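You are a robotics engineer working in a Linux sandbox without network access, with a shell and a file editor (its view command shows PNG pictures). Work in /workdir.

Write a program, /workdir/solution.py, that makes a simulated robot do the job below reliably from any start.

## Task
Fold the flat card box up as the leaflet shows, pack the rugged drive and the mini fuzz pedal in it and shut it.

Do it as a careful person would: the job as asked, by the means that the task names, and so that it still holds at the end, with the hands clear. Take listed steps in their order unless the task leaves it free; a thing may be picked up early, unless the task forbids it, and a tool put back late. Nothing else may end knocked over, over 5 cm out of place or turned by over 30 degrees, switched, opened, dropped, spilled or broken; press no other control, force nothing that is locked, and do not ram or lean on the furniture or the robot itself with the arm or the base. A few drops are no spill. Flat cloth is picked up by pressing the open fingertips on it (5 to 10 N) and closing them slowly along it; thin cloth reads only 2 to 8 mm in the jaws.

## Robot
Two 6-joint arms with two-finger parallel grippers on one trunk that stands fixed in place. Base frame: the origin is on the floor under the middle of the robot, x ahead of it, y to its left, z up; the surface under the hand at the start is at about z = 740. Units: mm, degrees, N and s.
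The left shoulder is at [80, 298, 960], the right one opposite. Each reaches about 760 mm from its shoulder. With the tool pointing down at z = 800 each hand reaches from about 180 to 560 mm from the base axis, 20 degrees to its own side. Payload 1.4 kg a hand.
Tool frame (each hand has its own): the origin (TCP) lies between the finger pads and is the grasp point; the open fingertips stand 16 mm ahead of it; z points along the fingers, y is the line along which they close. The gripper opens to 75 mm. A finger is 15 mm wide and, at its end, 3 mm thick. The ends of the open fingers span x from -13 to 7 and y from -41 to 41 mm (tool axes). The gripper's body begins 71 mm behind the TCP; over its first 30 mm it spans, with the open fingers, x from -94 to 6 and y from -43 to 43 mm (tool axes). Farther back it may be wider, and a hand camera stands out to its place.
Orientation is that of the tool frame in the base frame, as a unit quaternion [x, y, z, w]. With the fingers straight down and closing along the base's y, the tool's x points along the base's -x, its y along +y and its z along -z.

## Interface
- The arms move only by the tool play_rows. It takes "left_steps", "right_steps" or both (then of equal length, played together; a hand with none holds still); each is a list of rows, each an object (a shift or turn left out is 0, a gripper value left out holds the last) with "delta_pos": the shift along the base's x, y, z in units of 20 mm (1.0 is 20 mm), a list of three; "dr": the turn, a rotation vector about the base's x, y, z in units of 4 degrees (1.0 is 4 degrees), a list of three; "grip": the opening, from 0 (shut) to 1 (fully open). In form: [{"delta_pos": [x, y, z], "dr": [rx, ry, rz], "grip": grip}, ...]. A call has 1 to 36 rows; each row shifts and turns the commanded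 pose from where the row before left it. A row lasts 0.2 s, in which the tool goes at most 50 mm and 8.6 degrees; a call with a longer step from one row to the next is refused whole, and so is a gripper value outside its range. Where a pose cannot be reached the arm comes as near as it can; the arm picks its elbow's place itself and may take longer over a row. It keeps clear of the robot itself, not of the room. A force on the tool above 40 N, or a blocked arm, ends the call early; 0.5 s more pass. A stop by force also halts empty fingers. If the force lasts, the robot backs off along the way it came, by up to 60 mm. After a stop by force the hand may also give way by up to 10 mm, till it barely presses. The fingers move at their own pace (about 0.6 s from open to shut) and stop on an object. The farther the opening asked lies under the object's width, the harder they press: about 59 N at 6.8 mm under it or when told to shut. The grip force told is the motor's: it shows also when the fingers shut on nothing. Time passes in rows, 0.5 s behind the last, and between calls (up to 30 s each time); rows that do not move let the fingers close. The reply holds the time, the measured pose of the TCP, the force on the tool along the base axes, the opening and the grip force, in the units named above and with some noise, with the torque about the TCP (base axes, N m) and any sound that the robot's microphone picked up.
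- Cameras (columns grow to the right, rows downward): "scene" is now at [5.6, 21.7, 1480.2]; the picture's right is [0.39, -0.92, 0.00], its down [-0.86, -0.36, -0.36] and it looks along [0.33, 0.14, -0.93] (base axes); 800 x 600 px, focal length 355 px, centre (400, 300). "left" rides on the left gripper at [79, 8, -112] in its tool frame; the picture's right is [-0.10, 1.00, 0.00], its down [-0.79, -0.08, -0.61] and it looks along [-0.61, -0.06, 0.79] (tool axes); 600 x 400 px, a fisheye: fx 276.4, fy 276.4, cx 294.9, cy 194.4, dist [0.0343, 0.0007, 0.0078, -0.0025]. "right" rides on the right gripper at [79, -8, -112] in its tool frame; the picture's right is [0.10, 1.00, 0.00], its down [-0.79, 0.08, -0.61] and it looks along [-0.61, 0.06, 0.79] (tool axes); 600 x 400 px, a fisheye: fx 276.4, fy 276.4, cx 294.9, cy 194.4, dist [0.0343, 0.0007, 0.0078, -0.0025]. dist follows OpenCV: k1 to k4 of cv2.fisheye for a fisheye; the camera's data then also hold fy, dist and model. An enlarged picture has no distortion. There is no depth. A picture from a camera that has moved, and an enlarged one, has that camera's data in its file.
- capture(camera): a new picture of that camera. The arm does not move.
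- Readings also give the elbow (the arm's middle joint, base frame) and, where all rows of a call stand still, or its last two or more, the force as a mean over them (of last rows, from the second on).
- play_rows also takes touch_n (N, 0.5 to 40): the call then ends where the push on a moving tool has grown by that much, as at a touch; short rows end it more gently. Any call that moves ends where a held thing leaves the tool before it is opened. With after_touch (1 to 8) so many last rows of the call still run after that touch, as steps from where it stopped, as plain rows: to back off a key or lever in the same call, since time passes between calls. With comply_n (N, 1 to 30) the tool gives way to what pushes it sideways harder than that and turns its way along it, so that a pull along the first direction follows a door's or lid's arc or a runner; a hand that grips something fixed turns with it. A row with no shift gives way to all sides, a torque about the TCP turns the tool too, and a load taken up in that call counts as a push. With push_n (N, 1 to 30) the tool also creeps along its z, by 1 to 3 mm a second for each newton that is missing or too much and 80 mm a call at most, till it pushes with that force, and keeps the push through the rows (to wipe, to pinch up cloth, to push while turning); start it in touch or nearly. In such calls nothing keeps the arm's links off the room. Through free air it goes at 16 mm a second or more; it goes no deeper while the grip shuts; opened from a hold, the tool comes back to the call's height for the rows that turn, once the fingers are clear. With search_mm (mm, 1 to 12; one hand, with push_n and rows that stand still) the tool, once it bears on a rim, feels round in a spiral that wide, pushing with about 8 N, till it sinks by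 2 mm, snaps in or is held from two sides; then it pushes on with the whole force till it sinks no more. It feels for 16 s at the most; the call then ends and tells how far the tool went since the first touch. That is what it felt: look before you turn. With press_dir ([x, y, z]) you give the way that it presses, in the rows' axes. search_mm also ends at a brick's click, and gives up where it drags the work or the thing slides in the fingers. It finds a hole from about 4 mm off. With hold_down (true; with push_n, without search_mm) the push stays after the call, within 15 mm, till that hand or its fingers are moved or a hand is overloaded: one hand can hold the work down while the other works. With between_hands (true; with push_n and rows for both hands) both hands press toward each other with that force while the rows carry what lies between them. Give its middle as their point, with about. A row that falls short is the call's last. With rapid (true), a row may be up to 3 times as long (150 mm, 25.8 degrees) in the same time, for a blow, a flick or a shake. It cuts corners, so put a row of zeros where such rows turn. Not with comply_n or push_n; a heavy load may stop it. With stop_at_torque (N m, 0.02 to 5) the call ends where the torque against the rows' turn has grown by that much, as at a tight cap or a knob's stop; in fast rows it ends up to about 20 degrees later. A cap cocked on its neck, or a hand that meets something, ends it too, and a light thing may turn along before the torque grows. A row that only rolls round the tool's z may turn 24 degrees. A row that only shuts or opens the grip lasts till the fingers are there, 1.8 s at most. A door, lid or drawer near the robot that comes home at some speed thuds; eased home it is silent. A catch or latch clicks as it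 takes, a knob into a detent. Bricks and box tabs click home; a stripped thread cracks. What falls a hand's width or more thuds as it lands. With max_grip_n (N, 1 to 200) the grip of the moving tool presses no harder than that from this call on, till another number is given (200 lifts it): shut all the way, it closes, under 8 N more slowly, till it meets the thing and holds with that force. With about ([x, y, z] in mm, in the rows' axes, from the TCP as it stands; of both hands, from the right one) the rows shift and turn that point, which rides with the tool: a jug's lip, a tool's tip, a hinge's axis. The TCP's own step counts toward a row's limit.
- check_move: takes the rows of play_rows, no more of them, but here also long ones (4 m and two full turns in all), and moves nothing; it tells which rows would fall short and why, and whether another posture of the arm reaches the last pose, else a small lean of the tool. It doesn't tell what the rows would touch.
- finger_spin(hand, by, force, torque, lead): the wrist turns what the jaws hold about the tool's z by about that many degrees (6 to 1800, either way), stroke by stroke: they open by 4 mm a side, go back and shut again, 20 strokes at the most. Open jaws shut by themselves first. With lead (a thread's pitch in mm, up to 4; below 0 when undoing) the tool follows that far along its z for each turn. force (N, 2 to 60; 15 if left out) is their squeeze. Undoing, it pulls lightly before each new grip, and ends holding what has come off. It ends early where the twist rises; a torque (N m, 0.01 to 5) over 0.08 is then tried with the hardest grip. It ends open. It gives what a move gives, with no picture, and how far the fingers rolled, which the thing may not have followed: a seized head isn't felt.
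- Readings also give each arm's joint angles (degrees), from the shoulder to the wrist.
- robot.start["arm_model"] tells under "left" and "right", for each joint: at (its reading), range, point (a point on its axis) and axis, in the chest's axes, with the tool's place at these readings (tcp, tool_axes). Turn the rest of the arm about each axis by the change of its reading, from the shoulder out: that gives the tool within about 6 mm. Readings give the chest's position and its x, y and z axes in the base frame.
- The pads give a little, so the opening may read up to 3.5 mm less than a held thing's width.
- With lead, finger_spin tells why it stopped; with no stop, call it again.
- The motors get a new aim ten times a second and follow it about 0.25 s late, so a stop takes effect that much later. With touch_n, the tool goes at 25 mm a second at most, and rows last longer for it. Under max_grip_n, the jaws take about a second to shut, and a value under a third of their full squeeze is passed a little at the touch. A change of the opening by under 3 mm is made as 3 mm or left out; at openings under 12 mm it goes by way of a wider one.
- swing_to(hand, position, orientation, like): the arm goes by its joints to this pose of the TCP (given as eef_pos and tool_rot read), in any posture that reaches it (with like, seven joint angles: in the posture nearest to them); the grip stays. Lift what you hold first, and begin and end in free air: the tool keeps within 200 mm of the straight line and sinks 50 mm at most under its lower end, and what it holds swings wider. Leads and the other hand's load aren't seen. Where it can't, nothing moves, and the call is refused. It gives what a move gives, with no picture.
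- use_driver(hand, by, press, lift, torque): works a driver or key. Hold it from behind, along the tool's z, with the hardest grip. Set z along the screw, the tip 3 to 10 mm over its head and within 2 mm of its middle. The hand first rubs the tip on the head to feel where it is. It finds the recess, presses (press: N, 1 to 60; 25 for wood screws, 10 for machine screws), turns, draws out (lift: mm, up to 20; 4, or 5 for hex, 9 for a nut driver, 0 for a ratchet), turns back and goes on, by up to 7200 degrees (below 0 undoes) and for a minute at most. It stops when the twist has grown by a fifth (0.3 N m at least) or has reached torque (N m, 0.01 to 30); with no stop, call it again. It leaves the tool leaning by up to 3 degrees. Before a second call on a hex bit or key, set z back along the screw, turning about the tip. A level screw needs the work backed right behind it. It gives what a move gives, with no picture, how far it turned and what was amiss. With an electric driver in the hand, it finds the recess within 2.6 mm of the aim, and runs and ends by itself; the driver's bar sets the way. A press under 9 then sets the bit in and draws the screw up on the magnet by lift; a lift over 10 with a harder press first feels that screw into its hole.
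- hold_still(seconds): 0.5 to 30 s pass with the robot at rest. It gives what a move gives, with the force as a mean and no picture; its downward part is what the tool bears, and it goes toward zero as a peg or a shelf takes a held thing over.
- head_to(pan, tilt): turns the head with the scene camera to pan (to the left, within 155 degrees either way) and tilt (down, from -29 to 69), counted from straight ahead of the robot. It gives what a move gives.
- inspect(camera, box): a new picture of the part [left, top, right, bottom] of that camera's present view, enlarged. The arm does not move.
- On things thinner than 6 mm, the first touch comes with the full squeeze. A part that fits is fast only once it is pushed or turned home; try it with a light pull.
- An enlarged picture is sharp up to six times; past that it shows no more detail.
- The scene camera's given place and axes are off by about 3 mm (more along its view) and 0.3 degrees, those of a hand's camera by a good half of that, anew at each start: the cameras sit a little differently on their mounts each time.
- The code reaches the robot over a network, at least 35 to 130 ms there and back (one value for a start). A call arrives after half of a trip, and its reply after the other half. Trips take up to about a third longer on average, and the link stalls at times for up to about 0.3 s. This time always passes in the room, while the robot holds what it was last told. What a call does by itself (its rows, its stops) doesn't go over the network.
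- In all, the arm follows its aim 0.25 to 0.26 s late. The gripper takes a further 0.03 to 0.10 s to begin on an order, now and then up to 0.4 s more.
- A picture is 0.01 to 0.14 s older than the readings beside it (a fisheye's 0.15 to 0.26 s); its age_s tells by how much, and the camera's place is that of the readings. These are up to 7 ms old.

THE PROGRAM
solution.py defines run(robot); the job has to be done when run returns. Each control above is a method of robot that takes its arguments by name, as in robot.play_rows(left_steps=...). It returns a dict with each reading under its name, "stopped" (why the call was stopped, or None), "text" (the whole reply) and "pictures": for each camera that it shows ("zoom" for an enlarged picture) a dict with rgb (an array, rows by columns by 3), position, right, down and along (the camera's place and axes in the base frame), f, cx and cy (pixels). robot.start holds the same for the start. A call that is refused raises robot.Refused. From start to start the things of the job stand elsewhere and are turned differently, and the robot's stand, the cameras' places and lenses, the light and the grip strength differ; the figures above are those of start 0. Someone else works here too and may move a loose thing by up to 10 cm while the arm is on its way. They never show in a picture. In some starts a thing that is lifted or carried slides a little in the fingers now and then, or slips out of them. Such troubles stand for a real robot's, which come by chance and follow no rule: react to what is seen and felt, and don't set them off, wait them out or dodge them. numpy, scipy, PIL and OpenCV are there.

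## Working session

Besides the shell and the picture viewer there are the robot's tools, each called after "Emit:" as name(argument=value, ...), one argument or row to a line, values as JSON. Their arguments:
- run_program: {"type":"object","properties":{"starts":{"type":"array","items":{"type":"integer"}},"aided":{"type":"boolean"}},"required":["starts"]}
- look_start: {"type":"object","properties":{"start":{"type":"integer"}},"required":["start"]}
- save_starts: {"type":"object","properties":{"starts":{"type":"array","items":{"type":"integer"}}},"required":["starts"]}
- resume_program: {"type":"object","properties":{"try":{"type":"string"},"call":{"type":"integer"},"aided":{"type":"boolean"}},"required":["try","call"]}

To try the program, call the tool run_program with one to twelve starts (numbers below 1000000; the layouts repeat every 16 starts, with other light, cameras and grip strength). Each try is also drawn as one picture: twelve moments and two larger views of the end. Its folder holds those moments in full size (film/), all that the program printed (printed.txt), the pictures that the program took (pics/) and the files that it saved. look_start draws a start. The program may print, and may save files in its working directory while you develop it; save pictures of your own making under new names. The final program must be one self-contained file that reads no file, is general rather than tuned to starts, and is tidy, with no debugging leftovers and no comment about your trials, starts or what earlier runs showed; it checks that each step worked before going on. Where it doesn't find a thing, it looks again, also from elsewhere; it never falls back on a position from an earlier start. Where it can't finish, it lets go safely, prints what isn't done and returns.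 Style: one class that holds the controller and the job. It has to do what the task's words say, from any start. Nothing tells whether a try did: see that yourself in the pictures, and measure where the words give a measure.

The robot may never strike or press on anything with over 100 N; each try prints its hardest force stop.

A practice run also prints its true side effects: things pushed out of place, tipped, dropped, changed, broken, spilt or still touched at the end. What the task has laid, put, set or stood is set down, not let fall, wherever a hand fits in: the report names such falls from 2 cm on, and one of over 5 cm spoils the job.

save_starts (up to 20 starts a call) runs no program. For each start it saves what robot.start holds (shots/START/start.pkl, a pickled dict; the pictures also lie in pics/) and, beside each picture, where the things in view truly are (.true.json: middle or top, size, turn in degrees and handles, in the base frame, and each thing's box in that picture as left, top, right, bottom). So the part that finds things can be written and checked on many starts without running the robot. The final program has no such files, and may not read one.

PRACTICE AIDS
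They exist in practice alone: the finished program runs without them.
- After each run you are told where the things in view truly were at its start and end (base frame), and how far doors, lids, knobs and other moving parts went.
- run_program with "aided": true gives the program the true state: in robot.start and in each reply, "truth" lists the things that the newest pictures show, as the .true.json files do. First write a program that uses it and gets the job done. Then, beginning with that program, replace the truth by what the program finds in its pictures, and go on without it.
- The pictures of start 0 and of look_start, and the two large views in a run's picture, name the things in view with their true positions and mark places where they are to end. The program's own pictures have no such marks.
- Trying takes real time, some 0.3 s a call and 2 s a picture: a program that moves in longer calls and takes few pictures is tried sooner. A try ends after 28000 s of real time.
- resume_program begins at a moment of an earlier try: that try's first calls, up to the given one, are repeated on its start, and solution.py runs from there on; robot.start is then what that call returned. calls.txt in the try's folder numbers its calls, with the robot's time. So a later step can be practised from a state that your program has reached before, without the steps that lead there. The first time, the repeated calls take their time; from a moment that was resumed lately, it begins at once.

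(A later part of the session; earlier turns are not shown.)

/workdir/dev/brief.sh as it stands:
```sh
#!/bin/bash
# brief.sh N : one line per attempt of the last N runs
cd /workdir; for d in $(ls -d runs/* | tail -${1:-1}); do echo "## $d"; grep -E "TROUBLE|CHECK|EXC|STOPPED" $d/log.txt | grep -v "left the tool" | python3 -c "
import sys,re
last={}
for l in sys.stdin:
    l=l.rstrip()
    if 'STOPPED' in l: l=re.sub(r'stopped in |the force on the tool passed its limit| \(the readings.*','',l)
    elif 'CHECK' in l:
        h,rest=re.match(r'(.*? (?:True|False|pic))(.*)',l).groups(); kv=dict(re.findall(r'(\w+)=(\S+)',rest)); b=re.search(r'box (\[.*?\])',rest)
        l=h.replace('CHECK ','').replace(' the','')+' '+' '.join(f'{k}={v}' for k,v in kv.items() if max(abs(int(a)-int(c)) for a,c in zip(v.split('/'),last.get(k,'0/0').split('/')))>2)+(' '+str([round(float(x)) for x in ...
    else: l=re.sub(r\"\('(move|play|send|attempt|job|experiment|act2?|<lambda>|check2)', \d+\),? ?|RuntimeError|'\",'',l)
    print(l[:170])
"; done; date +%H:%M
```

```bash
cd /workdir; cat dev/d_job.py
```

```text
    # ---- the tray

    def drag_blank(self):
        """Press on the flat blank with both hands and slide it to the bench."""
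        def track(point):
            return [placed(pose, point) for pose in self.blank_way()]
        places = ((170, 55), (-10, -20)) if self.folds['left side'] else ((35, 108), (35, -108))
        tracks = {hand: track([*place, CARD]) for hand, place in zip(HANDS, places)}
        axes = {hand: self.leaning(hand, tracks[hand], 5) for hand in HANDS}
        self.travel(**{hand: dict(at=tracks[hand][0] + 50 * UP, axes=axes[hand], gap=0) for hand in HANDS})
        self.move(50, 25, True, **{hand: dict(at=tracks[hand][0] + 6 * UP, axes=axes[hand]) for hand in HANDS})
        self.move(30, **{hand: dict(at=tracks[hand][0], axes=axes[hand], push=-8 * UP) for hand in HANDS})
        goals = {hand: track(self.in_box(self.tip(hand)[0]))[-1] for hand in HANDS}
        self.move(30, **{hand: [dict(at=at, push=3.5 * (at - last) / (np.linalg.norm(at - last) + 1) - 8 * UP)
                                for last, at in zip(points, points[1:])] for hand, points in tracks.items()})
        for _ in range(8):
            lacks = {hand: (goals[hand] - self.tip(hand)[0]) * [1, 1, 0] for hand in HANDS}
            if max(map(np.linalg.norm, lacks.values())) < 3:
                break
            self.move(**{hand: dict(push=self.push[hand] + lack / max(np.linalg.norm(lack) / 1.5, 6), seconds=0.4)
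                         for hand, lack in lacks.items()})
        self.move(30, **{hand: [dict(push=-4 * UP), dict(at=tracks[hand][-1] + 40 * UP, push=0 * UP)] for hand in HANDS})

    def hold_floor(self, hand, x, y, tilt=35, spin=0, toward=90, press=20):
        """Press the box to the table."""
        axes = lean(tilt, -toward * SIGN[hand], -spin * SIGN[hand])
        self.travel(**{hand: self.spot((x, y, 85), axes)})
        self.move(80, 25, True, **{hand: self.spot((x, y, 12), axes)})
        self.move(15, **{hand: [self.spot((x, y, 4), axes, push=-force * UP) for force in (2, press)]})

    def pry(self, hand, edge, inward, spin, roll, span=65):
        """Bend a flat panel a little off the table: one finger presses beyond its crease, the other pad lifts its edge.

        inward is the heading from the point on the edge toward the crease, spin the tool's heading."""
        across = rz(inward)
        finger = 1 if (lean(0, 0, spin)[:, 1] @ across[:, 0]) > 0 else -1

        def spot(z, tilt, gap, press=0):
            return self.spot([*edge, z] + span * across[:, 0], turn(-tilt * across[:, 1]) @ lean(slant, spin, spin), gap,
                             finger, -press * UP)
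        for slant in range(0, 41, 4):
            point = spot(CARD, -roll, span)
            if self.reaches(hand, point['at'], point['axes'], 7):
                break
        tilt, level = 4, 2.7
        self.travel(**{hand: spot(75, tilt, span + 9)})
        self.move(60, 25, True, **{hand: spot(25, tilt, span + 9)})
        self.go(hand, **spot(12, tilt, span + 9), speed=30, within=2)
        self.move(12, **{hand: spot(CARD, tilt, span + 9, 2)})
        for _ in range(4):
            self.move(20, 5, **{hand: [spot(CARD, tilt, span + 9, 22), dict(seconds=0.4)]})
            lack = level - np.degrees(self.tip(hand)[1][:, 2] @ rz(self.box[2]) @ across[:, 0]) / cosd(slant)
            self.note('tilt', tilt, level - lack, 0)
            if abs(lack) < 0.7:
                break
            tilt = min(tilt + np.clip(1.2 * lack, -2, 2), 8)
        self.move(**{hand: [dict(spot(CARD, tilt, span, 22), gap=span - 9), dict(seconds=0.8)]})
        self.move(20, 10, squeeze=15, **{hand: [
            dict(spot(CARD, tilt - 4, span, 22), gap=span - 13), dict(spot(CARD, tilt - 7, span, 22), gap=span - 34),
            dict(spot(CARD, -roll, span - 8, 22), gap=span - 34), dict(seconds=2)]})
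        held = self.width(hand) > span - 29
        self.move(40, **{hand: [spot(CARD, -roll, 75, 12), spot(25, -roll, 75), spot(75, 0, 75)]})
        return held

    def fold_side(self, hand):
        """Fold a side so far over that it springs back to upright; a second folding takes less force."""
        s, again = SIGN[hand], self.folds[hand + ' side'] > 62

        def spot(y, z, gap=30, push=(0, 0)):
            return self.spot((-15, s * y, z), lean(38, -90 * s) @ ry(-18), gap, s, (0, s * push[0], push[1]))

        def arc(angle):
            along, normal = np.array([cosd(angle), sind(angle)]), np.array([-sind(angle), cosd(angle)])
            slope = max(angle, 52)
            at = [91.4, 1.5] + 43.6 * along - 1.5 * normal - 11 * np.array([cosd(slope), sind(slope)])
            return spot(*at, 30, np.interp(angle, [15, 50, 135, 150], [4, 5, 6.5, 9 if again else 15.5]) * normal - along)
        self.hold_floor(OTHER[hand], -15, -20 * s)
        self.travel(**{hand: spot(146, 75)})
        if again:
            self.move(60, 30, True, **{hand: [spot(135, 32), spot(118, 32)]})
        else:
            self.move(60, 30, True, **{hand: [spot(146, 20), spot(142, 8)]})
            self.move(10, **{hand: [spot(142, 1, push=(0, -1)), dict(seconds=0.4)]})
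            level = self.fingertip(hand, s)[2]
            self.move(12, **{hand: [spot(142, level + 2), spot(128, level + 3, push=(-2, 0.5))]})
            self.follow(hand, [arc(angle) for angle in (20, 35, 50, 65, 80)])
        self.follow(hand, [arc(angle) for angle in (95, 108, 121, 133)])
        self.move(20, **{hand: [arc(142), arc(150)]})
        self.call('hold_still', seconds=5)
        self.move(30, **{hand: [arc(135), dict(arc(115), push=0.5 * arc(115)['push']), dict(arc(90), push=0 * UP), spot(115, 50), spot(115, 85)]})

    def nudge_side(self, hand):
        """Push a side that has sagged upright again."""
        s = SIGN[hand]

        def spot(y, z, force=0):
            return self.spot((0, s * y, z), lean(15, -90 * s), push=(0, -s * force, 0))
        self.hold_floor(OTHER[hand], -8, -22 * s, 33, 15)
        self.travel(**{hand: spot(125, 80)})
        self.move(60, 25, True, **{hand: spot(125, 30)})
        self.move(20, **{hand: [spot(96, 30, 3), dict(seconds=2), spot(115, 30)]})

    def fold_ear(self, hand, end):
        """Sweep an ear (end -1 at the front, 1 at the back) round till it nearly lies against its side."""
        s = SIGN[hand]
        side = rx(-3 * s)

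        def arc(angle, back=0, up=0, force=0.0):
            tilt = np.interp(angle, [70, 130], [18, -8])
            axes = side @ (lean(tilt, -45 * s, 52 * s) if end < 0 else rx(-s * tilt) @ lean(8, 0))
            along = side @ [end * cosd(angle), -s * sind(angle), 0]
            normal = side @ [-end * sind(angle), -s * cosd(angle), 0]
            height = np.interp(angle, [60, 110], [14, 22])
            at = ([end * 63.1, s * 91.4, 1.5 + up] + height * side[:, 2] + 38 * along
                  - (1.5 + back + finger_reach(axes, normal, 42 - height)) * normal)
            return self.spot(at, axes, push=force * normal)
        start = min(self.folds[hand + (' back ear' if end > 0 else ' front ear')] - 4, -18)
        self.travel(**{hand: arc(start, 10, 65)})
        self.move(60, 25, True, **{hand: arc(start, 10)})
        self.move(25, **{hand: [arc(angle, force=0.8) for angle in np.linspace(start + 3, 160 + 5 * end, 13)]})
        self.call('hold_still', seconds=4)
        self.move(40, **{hand: [arc(150), arc(150, 0, 30), arc(150, 0, 65)]})

    def inner_wall(self, angles, run=44.3):
        """A point on the inner wall's outer face, run mm from its crease, and the direction into it."""
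        ways = np.array([[-cosd(angle), 0, sind(angle)] for angle in np.cumsum(angles)])
        normal = np.cross([0, 1, 0], ways[2])
        return [-66.6, 50, 1.5] + [43.2, 6.6, run] @ ways - 1.5 * normal, normal

    def raise_front(self, start=None):
        """Lift the front panels by their edge and crease the wall's top.

        With a start angle there is room for the finger beside the edge; else it slides up to it on the table."""
        def lift(front, depth, force=1.0, off=0):
            edge = self.inner_wall((front, min(front / 2, 6) * force, min(front / 2, 5) * force))[0]
            inward = [-66.6, 50, 1.5] - edge
            inward /= np.linalg.norm(inward)
            way = np.cross(inward, [0, 1, 0])
            tilt = np.interp(front, [0, 50, 90], [8, 20, 14])
            at = edge - depth * ry(-tilt)[:, 2] - [off, 0, 0]
            push = np.interp(front, [0, 10, 30], [-1.5, 3.3, 2.8]) * way + np.interp(front, [12, 55], [5.5, 0]) * inward
            return self.spot(at, ry(-tilt) @ rx(-np.interp(front, [25, 60], [0, 20])) @ lean(0, 0, -90),
                             np.interp(front, [30, 70], [70, 42]), -1, force * push, way=way)
        self.hold_floor('right', 15, -30, 30, 55)
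        if start is None:
            self.travel(left=lift(0, -75, 0, -2))
            self.move(50, 25, True, left=[lift(0, -35, 0, 6), lift(0, -6, 0, 6)])
            self.move(15, left=[dict(lift(0, 0, 0, 5), push=-2 * UP), dict(lift(0, 1), seconds=1)])
        else:
            self.travel(left=lift(start, -55, 0, -20))
            self.move(40, 25, True, left=lift(start, -15, 0, 8))
            self.move(40, 25, True, left=[lift(start, -6, 0, 8), lift(start, 13, 0, 8)])
            self.move(15, left=dict(lift(start + 3, 15), seconds=1))
        for front, depth in ((12, 16), (20, 17), (32, 18), (46, 21), (60, 25), (75, 29), (88, 30)):
            if front > (start or 0) + 3:
                self.follow('left', [lift(front, depth)], most=2)
        self.crease_top()

    def crease_top(self):
        """Bend the top of the upright front wall over, pushing square to it close above the crease."""
        hinge = np.array([-62, 50, 44])

        def bend(angle, force):
            slope = min(angle - 4, 95)
            return self.spot(hinge + ry(angle) @ (24 * UP), ry(-12) @ rx(-20) @ lean(0, 0, -90), 42, -1,
                             ry(slope) @ [force, 0, 0])
        angle, force = 0, 7
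        for _ in range(16):
            point = bend(angle + 16, force)
            self.move(15, left=[point, dict(seconds=0.4)], right=dict(push=point['push'] * [-0.7, -0.7, 0] - 20 * UP))
            x, _, z = self.fingertip('left', -1) - hinge
            self.note('crease', angle, force, x, z)
            if x < -4 or np.hypot(x, z) > 42:
                break
            force = min(force + (1.5 if atand(x, z) < angle + 8 else 0.4), 19)
            angle = atand(x, z)
            if angle > 100:
                break
        if angle < 85:
            raise RuntimeError('the top does not bend')
        self.folds['top'] = 56
        self.move(30, left=[dict(seconds=3), bend(75, 6), bend(55, 0)], right=dict(push=-20 * UP))
        at = self.tip('left')[0]
        self.move(50, left=[dict(at=at + rz(self.box[2]) @ [-35, 0, up]) for up in (5, 50)])

    def lock_front(self):
        """Roll the inner wall over with the far finger, squeeze the double wall and rock it till the tabs click."""
        def roll(angles, tilt, gap, ahead=0.0, down=0.0, off=0, up=0):
            at, normal = self.inner_wall(angles, np.interp(sum(angles), [180, 216], [24, 32]))
            at += [-np.interp(sum(angles), [130, 200], [3, 0]), 0, up] - off * normal
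            return self.spot(at, ry(-tilt) @ rx(-22) @ lean(0, 0, -90), gap, 1, (ahead, 0, -down))

        def rock(tilt, down, gap=0):
            return self.spot((-63.5 + tilt / 4, 50, 14), ry(tilt) @ rx(-22) @ lean(0, 0, -90), gap, push=-down * UP)

        def bear_on(point):
            """Make for a waypoint, trimming the push by how far off it the fingertip stays."""
            for _ in range(4):
                self.move(15, left=[dict(point, push=point['push'] + rz(self.box[2]) @ trim), dict(seconds=0.6)])
                x, y, z = self.in_box(self.tip('left')[0]) - self.in_box(point['at'])
                trim[:] -= [0.12 * np.clip(x - 2, -7, 3), 0.08 * y, 0.25 * np.clip(z + 2, -8, 4)]
                if x > -2.5 and z < 6:
                    return
                if x < -11 or z > 14:
                    break
            raise RuntimeError('the inner wall slipped from under the finger')
        trim, self.clicks = np.zeros(3), 0
        self.hold_floor('right', 22, -34, 30, 55, press=17)
        self.travel(left=roll((51, 54, 10), 15, 0, off=12, up=45))
        self.move(50, 25, True, left=roll((51, 54, 10), 15, 0, off=12))
        self.move(15, left=[roll((62, 58, 12), 20, 30, 1.2, 1.2), dict(seconds=0.6)])
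        for step in (((72, 66, 13), 28, 54, 1.6, 2.8), ((86, 68, 13), 28, 38, 3.5, 3.5), ((90, 78, 15), 18, 37, 3, 7),
                     ((90, 86, 25), 10, 38, 1.5, 9.5), ((90, 86, 40), 5, 38, 0, 10), ((90, 86, 55), 3, 32, 0, 9.5),
                     ((90, 86, 70), 0, 25, 0, 7), ((90, 86, 85), 0, 17, 0, 6)):
            bear_on(roll(*step))
        for back, ahead in (0, 13), (-6, 16), (-10, 18):
            self.move(10, 8, left=[rock(back, 2), dict(seconds=0.8)])
            if self.width('left') < 12:
                self.move(10, 8, squeeze=15, left=[rock(ahead, 5), dict(seconds=2)])
            if self.clicks > 1:
                break
        self.move(30, left=[dict(gap=24), rock(5, 0, 40)])

    def wall_grip(self, angle=0, up=0, gap=0, force=0):
        """The left hand's waypoint on the front wall of the tray, which is tipped back by angle."""
        crease = np.array([66.6, 0, 1.5])
        return self.spot(crease + ry(angle) @ ([-63.3, 30, 14 + up] - crease), ry(angle) @ lean(28, -90, -90), gap,
                         push=-force * UP)

    def straddle_wall(self):
        """Lower the open left jaws over the front wall; an inner wall that has sprung out stops them."""
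        self.travel(left=self.wall_grip(0, 65, 30))
        self.go('left', **self.wall_grip(0, 42, 30), within=2.5)
        self.move(40, left=[self.wall_grip(0, 10, 30), dict(seconds=0.4)])
        return self.in_box(self.tip('left')[0])[2] < 31

    def take_tray(self):
        """Slide the tray onto the bench by its front wall, and keep hold of it."""
        if not self.straddle_wall():
            raise RuntimeError('the jaws do not get over the front wall')
        self.go('left', **self.wall_grip(0, 0, 30), within=2)
        self.move(left=[self.wall_grip(), dict(seconds=0.6)])
        self.check_grip('left', 6, 12, 'the front wall')
        self.box = self.bench.copy()
        self.go('left', **self.wall_grip(0, 1), speed=30, spin=15, within=2)

    def release_tray(self):
        self.move(25, 15, left=[self.wall_grip(force=1), self.wall_grip(gap=30), dict(seconds=0.4)])

    def bend_back(self):
        """Tip the tray back, so that the table bends the back wall."""
        self.take_tray()
        arc = [self.wall_grip(angle, force=3.5) for angle in (8, 18, 28, 33, 38)]
        arc = [point for point in arc if self.reaches('left', point['at'], point['axes'], 0)]
        self.move(25, 15, left=arc + [dict(seconds=2)] + [self.wall_grip(angle, force=2) for angle in (28, 18, 8)])
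        self.release_tray()

    # ---- the lid

    def wing_grip(self, hand, back, lid, wing=0, gap=0, out=0, push=(0, 0, 0)):
        """The waypoint at which a hand has the upper corner of its wing between the jaws."""
        s = SIGN[hand]
        at, axes = folded(hand + ' wing', {'back': back, 'lid': lid, hand + ' wing': wing}, (194, s * 109, 1.5))
        axes = axes @ ry(90) @ lean(36, -90 * s, -90 * s)
        return self.spot(at - out * axes[:, 2], axes, gap, push=push)

    def raise_lid(self):
        def lift(back, force=2.2, out=0, up=0):
            at, lid = folded('lid', dict(back=back, lid=min(back / 3, 8)), (185, 122.6, 0))
            axes = lean(np.interp(back, [4, 22, 35], [45, 62, 68]), -70 - back / 6, -np.interp(back, [0, 90], [12, 96]))
            return self.spot(at + np.interp(back, [22, 45], [17, 32]) * axes[:, 2] + [0, out, up], axes, 40, 1,
                             force * lid[:, 2] - [0, 0.5 * force * cosd(back), 0], way=lid[:, 2])
        self.hold_floor('right', -12, -30, 35, 45, 45)
        start = max(4, self.folds['back'] + self.folds['lid'] - 10)
        press = -1.0 * (start < 6)
        self.travel(left=lift(start, 0, 24, 75))
        self.move(60, 25, True, left=lift(start, 0, 24 + start / 2, 6))
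        self.move(25, left=[lift(start, 1.5 * press, 22), lift(start, press, -6)])
        for back in (12, 22, 35, 50, 65, 80, 90):
            if back > start:
                self.follow('left', [lift(back)], 6, 1.5, 35)
        self.move(20, left=[self.wing_grip('left', 90, 6, 0, 12, push=(-1.5, 0, 0)), dict(seconds=0.4), dict(gap=0), dict(seconds=0.6)])
        self.check_grip('left', 1, 4.5, 'the left wing')
        self.move(left=dict(push=np.array([-1.5, 0, -3])))
        self.rise('right')
        angles = 90, 4, self.folds['right wing']
        self.travel(right=[self.spot((-10, -130, 180), lean(35, 90, 70), 50), self.wing_grip('right', *angles, 50, 70)])
        self.go('right', **self.wing_grip('right', *angles, 50), within=2)
        self.move(right=[self.wing_grip('right', *angles), dict(seconds=0.6)])
        self.check_grip('right', 1, 4.5, 'the right wing')

    def check_grip(self, hand, least, most, what):
        if not least < self.width(hand) < most:
            raise RuntimeError(f'no grip on {what}')

    def flap_grip(self, back, lid, flap, gap=0, out=0):
        """The right hand's waypoint on the flap; where the lid leans far back, the hand leans a little ahead of it."""
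        at, axes = folded('flap', dict(back=back, lid=lid, flap=flap), (248, -35, 1.5))
        axes = axes @ ry(90 - max(0, 160 - 1.7 * (back + lid) - flap)) @ lean(38, 90, 90)
        return self.spot(at - out * axes[:, 2], axes, gap)

    def take_flap(self, *angles):
        self.travel(right=self.flap_grip(*angles, 60, 55))
        self.go('right', **self.flap_grip(*angles, 60), within=2)
        self.move(right=[self.flap_grip(*angles), dict(seconds=0.6)])
        self.check_grip('right', 1, 4.5, 'the flap')

    def fold_flap(self):
        def both(*steps):
            clamps = [self.wing_clamp('left', 162, self.opening['left'], 0, 0, *step[:2]) for step in steps]
            self.move(40, 20, left=[dict(clamp, push=-2 * UP) for clamp in clamps],
                      right=[self.flap_grip(*step) for step in steps])
        self.take_flap(90, 6, 0)
        both((88, 3, 25), (85, 0, 50), (82, 0, 75), (80, 0, 95))
        self.call('hold_still', seconds=2)
        both((84, 0, 75), (88, 0, 55))
        self.move(50, right=[self.flap_grip(88, 0, 55, 24), self.flap_grip(88, 0, 55, 24, 40)])

    def crease_flap(self):
        """With the lid leaning back, turn the flap so far that it springs back to a little under square."""
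        start = np.array([self.folds[name] for name in ('back', 'lid', 'flap')])
        self.take_tray()
        self.move(left=self.wall_grip(force=5))
        self.take_flap(*start)
        self.move(40, 20, right=[self.flap_grip(*angles) for angles in np.linspace(start, (42, 0, 135), 8)[1:]])
        self.call('hold_still', seconds=4)
        self.check_grip('right', 1, 4.5, 'the flap')
        self.move(40, 25, right=[self.flap_grip(46, 3, *step) for step in ((115,), (95,), (76,), (76, 30), (76, 30, 45))])
        self.folds['flap'] = 74
        self.release_tray()

    def wing_clamp(self, hand, wing, gap, force=0.0, out=0, back=90, lid=4, ahead=0):
        """The waypoint at which the near fingertip bears on the wing, the far finger being behind the lid."""
        s = SIGN[hand]
        at, _ = folded(hand + ' wing', {'back': back, 'lid': lid, hand + ' wing': wing}, (182, s * 111, 0))
        axes = ry(90 - back - lid) @ lean(55, -88 * s, -88 * s)
        return self.spot(at + [ahead, s * (out + 3), 0], axes, gap, -s, (0, -s * force, 0))

    def fold_wing(self, hand):
        """Twist the held wing in, then clamp it flat against the lid, so that it springs back to just over square."""
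        def brace(force):
            return {OTHER[hand]: dict(push=rz(self.box[2]) @ [-1.5, SIGN[hand] * force, -3])}

        def clamp(ahead):
            self.go(hand, **self.wing_clamp(hand, 68, 42, out=12, ahead=ahead), speed=30, within=3)
            for wing, gap, force in (70, 42, 0.5), (90, 40, 3), (110, 32, 4), (130, 24, 4), (150, 16, 3), (170, 0, 1):
                self.move(15, **{hand: [self.wing_clamp(hand, wing, gap, force, ahead=ahead * gap / 42), dict(seconds=0.4)]},
                          **brace(force))
                if self.width(hand) > max(gap + 5, 12):
                    self.move(30, **{hand: [dict(gap=50), self.wing_clamp(hand, 90, 50, out=20, ahead=ahead)]}, **brace(0))
                    return False
            return True
        twist = [self.wing_grip(hand, 90, 4, wing) for wing in np.linspace(self.folds[hand + ' wing'], 135, 10)[1:]]
        self.move(40, 20, **{hand: twist + [dict(seconds=3)]}, **brace(0))
        self.check_grip(hand, 1, 6, f'the {hand} wing')
        self.move(50, 25, **{hand: [self.wing_grip(hand, 90, 4, *step) for step in ((115,), (95,), (70,), (70, 24), (70, 24, 45))]})
        self.move(80, 35, True, **{hand: [self.wing_grip(hand, 90, 4, 20, 40, 60), self.wing_clamp(hand, 68, 42, out=35)]})
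        if not any(clamp(ahead + 2 * SIGN[hand]) for ahead in (2, 11, 20, -7)):
            raise RuntimeError(f'the {hand} wing does not fold')
        # Card that stays clamped flat goes on yielding.
        self.move(**{hand: dict(gap=self.width(hand) + 3.3)})

    def release_wing(self, hand, back=90, lid=4):
        steps = (162, self.opening[hand], 0, 0), (150, 30, 0, 0), (110, 50, 0, 0), (90, 50, 0, 30)
        self.move(30, **{hand: [self.wing_clamp(hand, *step, back, lid) for step in steps]})

    def fold_lid_parts(self):
        try:
            self.raise_lid()
            self.fold_wing('right')
            self.fold_wing('left')
            self.release_wing('right')
            self.travel(right=self.spot((50, -130, 230), lean(30, 90, 85), 42))
            self.fold_flap()
        finally:
            # The lid's spring would shove the tray away from the opening left hand.
            if self.push['right'][2] > -10:
                self.let_go('right')
                self.travel(right=self.spot((-10, -130, 200), lean(35, 90, 70)))
                self.hold_floor('right', -12, -30, 35, 45, 45, 12)
        self.release_wing('left', 84, 0)

    def hook_lid(self, back, lid):
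        """Hook the lid's top with the far finger and draw it upright."""
        def hook(back, lid, depth, force=0.0, behind=0, up=0):
            slant = max(0, 105 - back - lid)
            at, axes = folded('lid', dict(back=back, lid=lid), (232.6 - depth * cosd(slant), -12, -depth * sind(slant)))
            return self.spot(at + [behind, 0, up], lean(33, -62, -85), 75, 1, force * np.minimum(axes[:, 2], [1, 0, 0]))
        self.travel(left=hook(back, lid, 21, 0, 25, 75))
        self.move(60, 25, True, left=hook(back, lid, 21, 0, 25))
        self.move(40, left=[hook(back + 10, lid, 21, 0.4), hook(back / 2 + 50, lid / 2 + 5, 22, 0.9), hook(90, 24, 24, 1.7)])

    def hold_rim(self):
        """Pin the box with the right fingers on the top of its front wall, beside the flap's way."""
        def spot(z, push=(0, 0, 0)):
            return self.spot((-63.5, -73, z), ry(-5) @ lean(40, 90, 150), push=push)
        self.travel(right=spot(95))
        self.go('right', **spot(54), speed=40, within=2)
        self.move(15, right=[spot(48), dict(spot(47, (1, 1.5, -12)), seconds=1)])

    def tuck_flap(self):
        """Hold the lid down with the far finger, turn the flap in with the near one, and swing it behind the front wall."""
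        hinge = np.array([70, -20, 44.5])

        def pinch(lid, pitch, gap, press, shove=0.0, run=78):
            """The far fingertip on the lid, run mm from its hinge, and the hand pitched against it."""
            swing = ry(90 - lid)
            return self.spot(hinge + swing @ [-run, 0, 5.5], swing @ ry(-pitch) @ lean(38, -90, -90), gap, 1,
                             (shove, 0, -press))

        def felt():
            """The lid's angle and the far fingertip's run."""
            x, _, z = self.fingertip('left', 1) - hinge
            self.note('felt', atand(-x, z) + atand(5.5, np.hypot(x, z)), np.hypot(x, z))
            return atand(-x, z) + atand(5.5, np.hypot(x, z)), np.hypot(x, z)
        self.move(22, 15, left=[pinch(35, 60, 75, 1.1, -1.5, 98), pinch(51, 42, 75, 1.5, -1.2, 90),
                                pinch(66, 26, 75, 1.6, -0.4, 80), dict(seconds=1)])
        press = 1.8 + np.clip(0.4 * (66 - felt()[0]), -1.3, 1.5)
        self.move(15, left=pinch(66, 26, 66, press, 0.8))
        for shove in (1.4, 2.3, 3.2, 4.1, 5):
            self.move(8, left=[pinch(67, 31, 48, press, shove), dict(seconds=0.6)])
            if felt()[1] < 80:
                break
        self.move(15, 12, left=pinch(74, 30, 48, press + 0.6, shove))
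        for press in press + np.arange(0.6, 5, 1.2):
            self.move(15, 12, left=[pinch(81, 25, 48, press, 0.7 * shove), dict(seconds=0.4)])
            if felt()[0] > 78:
                break
        if felt()[0] < 71:
            raise RuntimeError('the flap does not go in')
        # The near finger must be off the lid's end before the hand turns, or the jaws lever the lid open.
        self.move(20, 12, left=[pinch(81, 22, 56, press, -1.5, 80), pinch(82, 17, 68, press, -1.5, 80)])
        self.move(40, right=[dict(push=0 * UP), dict(at=self.on_box(-85, -90, 58))])
        self.move(20, 15, left=[pinch(84, 0, 68, press, -0.4, 80), pinch(87, -14, 68, press + 1, -0.4, 80)])
        for press in (9, 13):
            self.move(20, left=[pinch(93, -18, 68, press, -1, 84), dict(seconds=0.6)])
            if felt()[0] > 91:
                break
        self.call('hold_still', seconds=12)

    def press_lid(self):
        """Press a lid home whose flap is already behind the front wall."""
        axes = lean(35, -90)
        self.travel(left=self.spot((-30, 0, 110), axes))
        self.move(25, left=[self.spot((-30, 0, 55), axes, push=-3 * UP), self.spot((-30, 0, 45), axes, push=-10 * UP)])
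        self.call('hold_still', seconds=20)
        self.rise('left')

    def shut_lid(self):
        self.hold_rim()
        self.hook_lid(self.folds['back'], self.folds['lid'])
        self.tuck_flap()
        self.rise('left')
```

```bash
cd /workdir; ls runs/128_start45; grep -n MARK runs/128_start45/log.txt; cat dev/rg.sh dev/bad.sh; cat dev/z_dev.py
```

```text
calls.txt
film
film.png
log.txt
pics
printed.txt
shots.pkl
solution.py
states.pkl
1:0 === MARK survey t 0.0
18:37 === MARK prepare t 57.1
22:43 === MARK a1 t 57.1
52:63 === MARK a2 t 91.2
92:120 === MARK build_sides t 188.7
93:120 === MARK a3 t 188.7
143:165 === MARK a4 t 267.9
193:210 === MARK build_ears t 349.2
194:210 === MARK a5 t 349.2
222:236 === MARK a6 t 415.0
250:262 === MARK a7 t 480.4
270:274 === MARK build_front t 509.8
271:274 === MARK a8 t 509.8
328:319 === MARK a9 t 598.9
363:350 === MARK build_lid t 666.9
364:350 === MARK a10 t 666.9
382:366 === MARK a11 t 701.4
468:434 === MARK a12 t 849.8
495:455 === MARK fill t 888.9
497:457 === MARK a13 t 888.9
523:482 === MARK a14 t 928.1
545:502 === MARK close t 962.3
546:502 === MARK a15 t 962.3
578:526 === MARK a16 t 1033.0
610:550 === MARK a17 t 1102.8
642:574 === MARK a18 t 1173.0
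649:576 === MARK a19 t 1173.0
657:578 === MARK end t 1173.0
#!/bin/bash
# rg.sh run from to [pattern] : compact log lines of a call range
cd /workdir; awk -v a=$2 -v b=$3 '$1>=a && $1<=b' runs/$1/log.txt | grep -Ev "MARK| flute " | grep -E "${4:-.}" | sed -E 's/ +/ /g; s/\[ /[/g; s/ \]/]/g; s/ mv//; s/\.[0-9]?([] ])/\1/g' | { [ -z "$F" ] && sed -E 's/ F \[[^]]*\]//' || cat; } | cut -c1-${W:-110}
#!/bin/bash
[ "${1:-1}" -gt 12 ] && { echo "count of last runs, max 12"; exit; }
# only troubles, failed checks and the last line of the last N runs
cd /workdir; dev/brief.sh ${1:-1} | grep -E "##|False|TROUBLE|EXC|STOPPED|shutting|^[0-9]+:[0-9]+$" | cut -c1-${W:-150}

STRICT=False; WATCH={}; TRIES=None
import sys, pickle, base64, traceback, zlib
np.set_printoptions(precision=1, suppress=True, linewidth=220)
SHORT={'left side':'ls','right side':'rs','left front ear':'lf','right front ear':'rf','left back ear':'lb','right back ear':'rb','front wall':'F','wall top':'T','inner wall':'I','back wall':'B','lid':'L','lid flap':'fl','left lid wing':'lw','right lid wing':'rw'}
def hull(h,q,g=0):
    L,A=links(h,q); M=MIRROR if h=='right' else np.eye(3); f=M@rz(-q[0])@ry(q[1]+q[2]+q[3]-180)@[40,0,0]; t=L[4]+A@TCP_TO_TIP
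    S=[(L[2],40),(L[3],40),(L[2]+f,45),(L[3]+f,45),((L[2]+L[3])/2+f,45),(.25*L[1]+.75*L[2],35)]+[(t+A@p,r) for p,r in (([-41,0,-145],36),([-65,0,-102],45),([-18,0,-102],45),([-25,g/2,-60],28),([-5,g/2,-25],14),([82,SIGN[h]*8,-128],28),([-25,-g/2,-60],28),([-5,-g/2,-25],14))]
    return np.array([p for p,r in S]),np.array([r for p,r in S])
def clearance(ql,qr,gl=0,gr=0):
    (a,ra),(b,rb)=hull('left',ql,gl),hull('right',qr,gr); g=np.linalg.norm(a[:,None]-b,axis=2)-ra[:,None]-rb
    return round(g.min()),*map(int,np.unravel_index(g.argmin(),g.shape))
class Dev(BoxPacker):
    def clear(self,track):
        n=max(map(len,track.values())); out=[]
        for lead in (0,1):
            def row(h,k):
                q,g,p=track[h][k] if h in track else (self.joints(h),self.opening[h],self.push[h])
                w=np.clip((q-(track[h][k-1][0] if k else self.joints(h)))/.08,-1,1) if h in track else np.zeros(6)
                return q+lead*self.lead(h,q,w,p),g
            out.append(min(clearance(l[0],r[0],l[1],r[1]) for l,r in ((row('left',k),row('right',k)) for k in range(n))))
        return out
    def play(self,track,*a):
        c=self.clear(track)
        if c[0][0]<12 or c[1][0]<0: self.note('CLEAR',c)
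        return super().play(track,*a)
    def __init__(self, robot):
        super().__init__(robot)
        self.n=0; self.truth={t['name']:t for t in robot.start.get('truth') or []}; self.states={}; self.shots=[]
        self.out=open('log.txt','w'); self.seen={}; self.done=[]
        if STATE:
            self.__dict__.update(pickle.loads(zlib.decompress(base64.b64decode(STATE))))
            if self.room is not None: self.room=np.float32(self.room)
    def note(self,*a):
        print(self.n,*[round(x,1) if isinstance(x,float) else x for x in a],file=self.out,flush=True)
    def dump(self,full=False):
        d={k:v for k,v in self.__dict__.items() if k not in('robot','now','out','states','shots')}
        if d['room'] is not None: d['room']=np.uint8(np.clip(d['room'],0,80)) if full else None
        if d['overview']: d['overview']={k:v for k,v in d['overview'].items() if np.ndim(v)<2 or k=='axes'}
        return pickle.dumps(d)
    def mark(self,name):
        self.states[name]=(self.n,self.dump(True)); pickle.dump(self.states,open('states.pkl','wb')); self.note('=== MARK',name,'t',self.now['t'])
    def call(self,name,**kw):
        r=super().call(name,**kw); self.n+=1
        if r['stopped']: self.note('STOPPED',r['stopped'])
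        extra=[l for l in r['text'].split('\n') if not l.startswith(('t:','left_','right_','left joints','right joints','chest','head pan','taken','stops so far','stopped in')) and 'times; it has' not in l]
        if extra: self.note('TEXT',extra)
        if STRICT and (r['stopped'] and 'left the tool' not in r['stopped'] or 'leant' in r['text'] or 'out of reach' in r['text']): raise RuntimeError('stop')
        if r.get('pictures'):
            self.seen={t['name']:t for t in r.get('truth') or []}; self.truth.update(self.seen)
            for k,c in r['pictures'].items():
                self.shots.append(dict(n=self.n,cam=k,truth=self.seen,now={a:b for a,b in self.now.items() if a not in('pictures','truth','text')},state=self.dump()))
            pickle.dump(self.shots,open('shots.pkl','wb'))
        return r
    def move(self,*a,**kw):
        super().move(*a,**kw); r=self.now
        if VERBOSE:
            for h in HANDS:
                if h in kw:
                    w=[x for x in (kw[h] if isinstance(kw[h],list) else [kw[h]]) if 'at' in x]
                    p=self.tip(h)[0]; B=rz(self.box[2]) if self.box is not None else np.eye(3)
                    self.note('  mv',sys._getframe(1).f_code.co_name.replace('bear_on','lock_front'),h[0],self.in_box(p) if self.box is not None else p,'err',(p-w[-1]['at'])@B if w else '','F',np.array(r[h+'_ft_force'])@B,'w',r[h+'_gripper_width'])
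        if sys._getframe(1).f_code.co_name in WATCH: self.snap('',*WATCH[sys._getframe(1).f_code.co_name])
    def attempt(self,what,act,check,*a):
        def act2():
            self.k=getattr(self,'k',0)+1; self.mark(f'a{self.k}'); self.note('TRY',what)
            try: act()
            except RuntimeError as e: self.note('TROUBLE',[(f.name,f.lineno) for f in traceback.extract_tb(e.__traceback__)][1:],repr(e)); self.snap('trouble'); raise
        def check2():
            ok=check(); self.note('CHECK',what,ok if not isinstance(ok,dict) else 'pic',self.versus()); return ok
        return super().attempt(what,act2,check2,*([TRIES] if TRIES else a))
    def versus(self):
        N={'front wall':'front','wall top':'top','inner wall':'inner','back wall':'back','lid flap':'flap','left lid wing':'left wing','right lid wing':'right wing'}
        out=[]
        for k,v in SHORT.items():
            t=self.truth.get('flat card box '+k); e=self.folds[N.get(k,k)]
            if t and (abs(t['now'])>2 or e): out.append(f"{v}={t['now']:.0f}/{e:.0f}")
        b=self.truth.get('flat card box')
        if b and self.box is not None: out.append(f"box {self.box} err {self.box-[*b['centre'][:2],b['yaw']+90]} t{b['tilt']}")
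        return ' '.join(out)
    def job(self,until=None):
        for stage in self.stages().values():
            n=stage.__name__
            if n in self.done: continue
            self.mark(n)
            if n==until: return
            stage(); self.done.append(n)
    def tell(self,full=False):
        b=self.seen.get('flat card box'); now={SHORT[k[14:]]:round(t['now']) for k,t in sorted(self.seen.items()) if k[14:] in SHORT}
        if b: now['box']=f"{[int(x) for x in b['centre']]},{b['yaw']+90:.0f},t{b['tilt']}"
        old=self.__dict__.setdefault('told',{}); out=' '.join(f'{k}={v}' for k,v in now.items() if v!=(0 if full else old.get(k,0))); old.update(now); return out
    def fin(self,h,finger=0):
        p,A=self.tip(h); return self.in_box(p+finger*A[:,1]*self.now[h+'_gripper_width']/2),np.array(self.now[h+'_ft_force'])@rz(self.box[2])
    def cheat(self):
        self.look(self.on_box(0,0,20),330); t=self.seen.get('flat card box')
        if t: self.box=np.array([*t['centre'][:2],t['yaw']+90])+self.off
        self.note('CHEAT',self.tell(True))
    def peek(self,at=(0,0,20),span=330):
        self.look(self.on_box(*at),span); return self.tell()
    def snap(self,label='',at=(0,0,20),span=330,cam=None,box=None):
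        if cam and box: self.call('inspect',camera=cam,box=box)
        elif cam: self.call('capture',camera=cam)
        else: self.look(self.on_box(*at),span)
        self.note('SNAP',label,self.tell())

def run(robot):
    d=Dev(robot)
    try: experiment(d)
    except Exception as e: d.note('EXC',[(f.name,f.lineno) for f in traceback.extract_tb(e.__traceback__)][1:],repr(e)); print('EXC')
    d.mark('end')
```

```bash
cd /workdir; W=170 dev/rg.sh 128_start45 350 457
```

```text
350 box [402 72 5] 1.0
350 TRY bending the back wall
351 travel l [-64 31 77] err [-1 1 -1] w 29.9
352 go l [-65 31 55] err [-1 1 -0] w 29.9
353 go l [-64 29 56] err [-0 -0 0] w 29.9
354 straddle_wall l [-65 31 23] err [-2 1 -0] w 29.9
355 go l [-65 31 13] err [-2 1 -1] w 29.9
356 go l [-66 31 12] err [-3 1 -1] w 29.9
357 go l [-62 29 13] err [1 -0 -0] w 29.9
358 take_tray l [-63 29 14] err [0 -0 0] w 8.7
359 go l [-63 29 14] err [-0 -0 -0] w 8.7
361 bend_back l [-61 32 30] err [-1 2 -1] w 8.7
362 release_tray l [-67 34 11] err [-4 4 -2] w 30.2
363 let_go l [-66 35 11] err w 64.7
364 rise l [-63 35 111] err [3 -0 1] w 64.7
365 park l [-140 311 221] err [-0 3 1] w 64.7
366 box [384 75 0] 0.7
366 CHECK bending the back wall True ls=90/89 rs=-0/89 lf=90/82 rf=0/76 lb=94/95 rb=0/99 F=0/89 T=81/85 I=9/95 B=0/10 box [384 75 0] err [3 4 0] t0
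366 TRY folding the wings and the flap in
367 box [383 75 0] 0.7
368 travel r [-15 -34 80] err [-3 -4 -4] w 0.0
369 hold_floor r [-13 -30 10] err [-1 -0 -1] w 0.0
370 hold_floor r [-22 -34 -1] err [-10 -4 -5] w 0.0
371 travel l [181 119 81] err [-0 -1 -3] w 41.8
372 raise_lid l [179 120 13] err [-2 -2 -2] w 41.8
373 raise_lid l [187 101 12] err [5 11 2] w 38.9
374 follow l [179 100 32] err [3 3 1] w 39.1
375 follow l [167 100 57] err [2 2 0] w 39.1
376 follow l [152 100 74] err [4 9 -1] w 39.1
377 follow l [133 102 92] err [9 15 0] w 39.4
378 follow l [130 100 94] err [7 13 2] w 39.4
379 follow l [103 100 105] err [9 11 2] w 39.1
380 follow l [98 100 106] err [5 11 3] w 39.4
381 follow l [70 103 109] err [8 12 3] w 39.1
382 follow l [66 103 109] err [4 12 3] w 39.1
383 follow l [49 105 107] err [9 12 3] w 39.1
384 follow l [44 105 107] err [3 12 3] w 39.1
385 raise_lid l [61 106 130] err [4 -2 1] w 2.0
386 raise_lid l [61 107 129] err w 2.0
387 rise r [-20 -36 82] err [1 -0 -2] w 0.0
388 travel r [56 -150 184] err [-0 -0 -0] w 50.2
389 go r [58 -109 127] err [-2 -0 -1] w 50.2
390 go r [59 -109 126] err [-0 -0 -2] w 50.2
391 go r [60 -109 129] err [0 0 0] w 50.2
392 raise_lid r [63 -109 128] err [2 -0 0] w 2.0
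394 fold_wing l [59 109 130] err w 2.0
394 fold_wing r [47 -76 129] err [2 -4 1] w 2.0
395 fold_wing r [15 -104 160] err [2 -0 -0] w 24.1
396 fold_wing r [59 -136 112] err [-1 0 -3] w 40.6
397 go r [59 -115 116] err [-1 -2 -0] w 40.6
398 clamp l [58 109 130] err w 2.0
398 clamp r [59 -100 117] err [-1 0 0] w 40.6
399 clamp l [56 106 130] err w 2.0
399 clamp r [54 -90 117] err [-2 1 1] w 40.6
400 clamp l [56 106 130] err w 2.0
400 clamp r [53 -82 117] err [-1 1 1] w 31.9
401 clamp l [56 106 130] err w 2.0
401 clamp r [50 -75 117] err [-3 0 0] w 24.1
402 clamp l [56 106 130] err w 2.0
402 clamp r [55 -72 116] err [-1 -1 0] w 16.2
403 clamp l [57 108 130] err w 2.0
403 clamp r [53 -70 115] err [-2 -3 -1] w 4.6
404 fold_wing r [53 -69 115] err w 7.5
406 fold_wing l [46 71 130] err [0 -0 3] w 2.0
406 fold_wing r [55 -69 112] err w 7.5
407 fold_wing l [16 103 165] err [3 -0 3] w 24.1
408 fold_wing l [60 135 115] err [-0 -1 -0] w 41.2
409 go l [64 114 115] err [-0 1 -0] w 41.2
410 clamp l [64 99 116] err [-0 -1 -0] w 41.2
410 clamp r [54 -68 113] err w 7.5
411 clamp l [61 89 116] err [-0 -2 -0] w 41.2
411 clamp r [53 -67 113] err w 7.5
412 clamp l [57 82 117] err [0 -1 0] w 31.9
412 clamp r [52 -66 113] err w 7.5
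413 clamp l [55 74 116] err [-1 -1 0] w 24.4
413 clamp r [52 -66 112] err w 7.5
414 clamp l [56 73 116] err [-1 2 0] w 14.2
414 clamp r [52 -66 112] err w 7.5
415 clamp l [57 73 116] err [1 6 0] w 5.5
415 clamp r [52 -66 111] err w 7.5
416 fold_wing l [57 74 115] err w 9.3
417 release_wing r [61 -123 113] err [-1 -0 -3] w 50.2
418 travel r [49 -130 232] err [-0 -0 2] w 41.2
419 travel r [46 -67 223] err [-0 0 -1] w 60.3
420 go r [53 -37 180] err [1 -2 -1] w 60.3
421 go r [52 -35 179] err [0 -0 -2] w 60.3
422 go r [52 -35 180] err [0 -0 -1] w 60.3
423 take_flap r [52 -35 180] err [0 -0 -1] w 0.0
424 travel r [-9 -129 198] err [1 0 -1] w 0.0
425 travel r [-15 -31 82] err [-3 -1 -2] w 0.0
426 hold_floor r [-14 -31 10] err [-2 -1 -1] w 0.0
427 hold_floor r [-18 -33 3] err [-6 -3 -0] w 0.0
427 TROUBLE [('fold', 1674), ('fold_lid_parts', 1437), ('fold_flap', 1376), ('take_flap', 1369), ('check_grip', 1357)] RuntimeError('no grip on the flap')
428 SNAP trouble B=80 F=89 I=98 lb=94 lf=90 lw=156 L=9 fl=-6 rb=98 rf=90 rs=90 T=81 box=[382, 51, 741],13,t0
429 let_go l [54 109 143] err [0 -0 0] w 43.8
430 rise l [54 109 145] err [0 -0 1] w 43.8
431 park l [-133 303 221] err [-0 -1 1] w 43.8
432 rise r [-16 -31 111] err [2 2 1] w 0.0
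433 park r [-135 -452 222] err [-0 2 2] w 0.0
434 box [384 56 13] 0.7
434 CHECK folding the wings and the flap in True ls=90/89 rs=90/89 lf=90/82 rf=90/76 lb=94/95 rb=98/99 F=89/89 T=81/85 I=98/95 B=80/47 L=9/3 fl=-6/4 lw=95/98 rw=0/99 box 
434 TRY creasing the flap
435 travel l [-62 31 77] err [0 1 -1] w 30.7
436 go l [-64 33 55] err [-1 3 -0] w 30.7
437 go l [-64 30 55] err [-1 0 -0] w 30.7
438 straddle_wall l [-64 31 24] err [-0 1 0] w 30.7
439 go l [-63 29 15] err [-0 -0 1] w 30.7
440 take_tray l [-62 29 15] err [1 -0 1] w 8.7
441 go l [-64 29 15] err [-0 -0 0] w 8.7
442 crease_flap l [-65 31 13] err [-1 1 -0] w 8.7
443 travel r [154 -72 171] err [-4 -3 -3] w 60.0
444 go r [182 -39 135] err [-1 -4 -4] w 60.0
445 go r [186 -37 140] err [2 -2 1] w 60.0
446 go r [184 -36 139] err [0 -1 -0] w 60.0
447 go r [184 -35 140] err [0 -0 0] w 60.0
448 take_flap r [183 -35 135] err [-0 -0 -4] w 0.0
448 TROUBLE [('crease_flap', 1387), ('take_flap', 1369), ('check_grip', 1357)] RuntimeError('no grip on the flap')
449 SNAP trouble B=44 F=90 I=99 ls=90 L=2 fl=-5 rw=100 T=82 box=[385, 68, 741],0,t0
450 rise r [183 -36 135] err [0 -0 0] w 0.0
451 park r [-139 -451 221] err [0 0 1] w 0.0
452 let_go l [-62 51 53] err [2 -1 -0] w 43.2
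453 rise l [-59 50 109] err [3 -0 -0] w 43.2
454 park l [-140 307 220] err [-0 -0 0] w 43.2
455 box [387 72 -0] 0.7
455 CHECK creasing the flap True ls=90/89 rs=90/89 lf=90/82 rf=90/76 lb=94/95 rb=98/99 F=90/89 T=82/85 I=99/95 B=44/47 L=2/3 fl=-5/0 lw=95/95 rw=100/100 box [387 72 -0] e
457 item drive [483 -149 34] 100 -0.9
457 TRY packing the drive
457 pack drive 1 right [483 -149 34] 12
```

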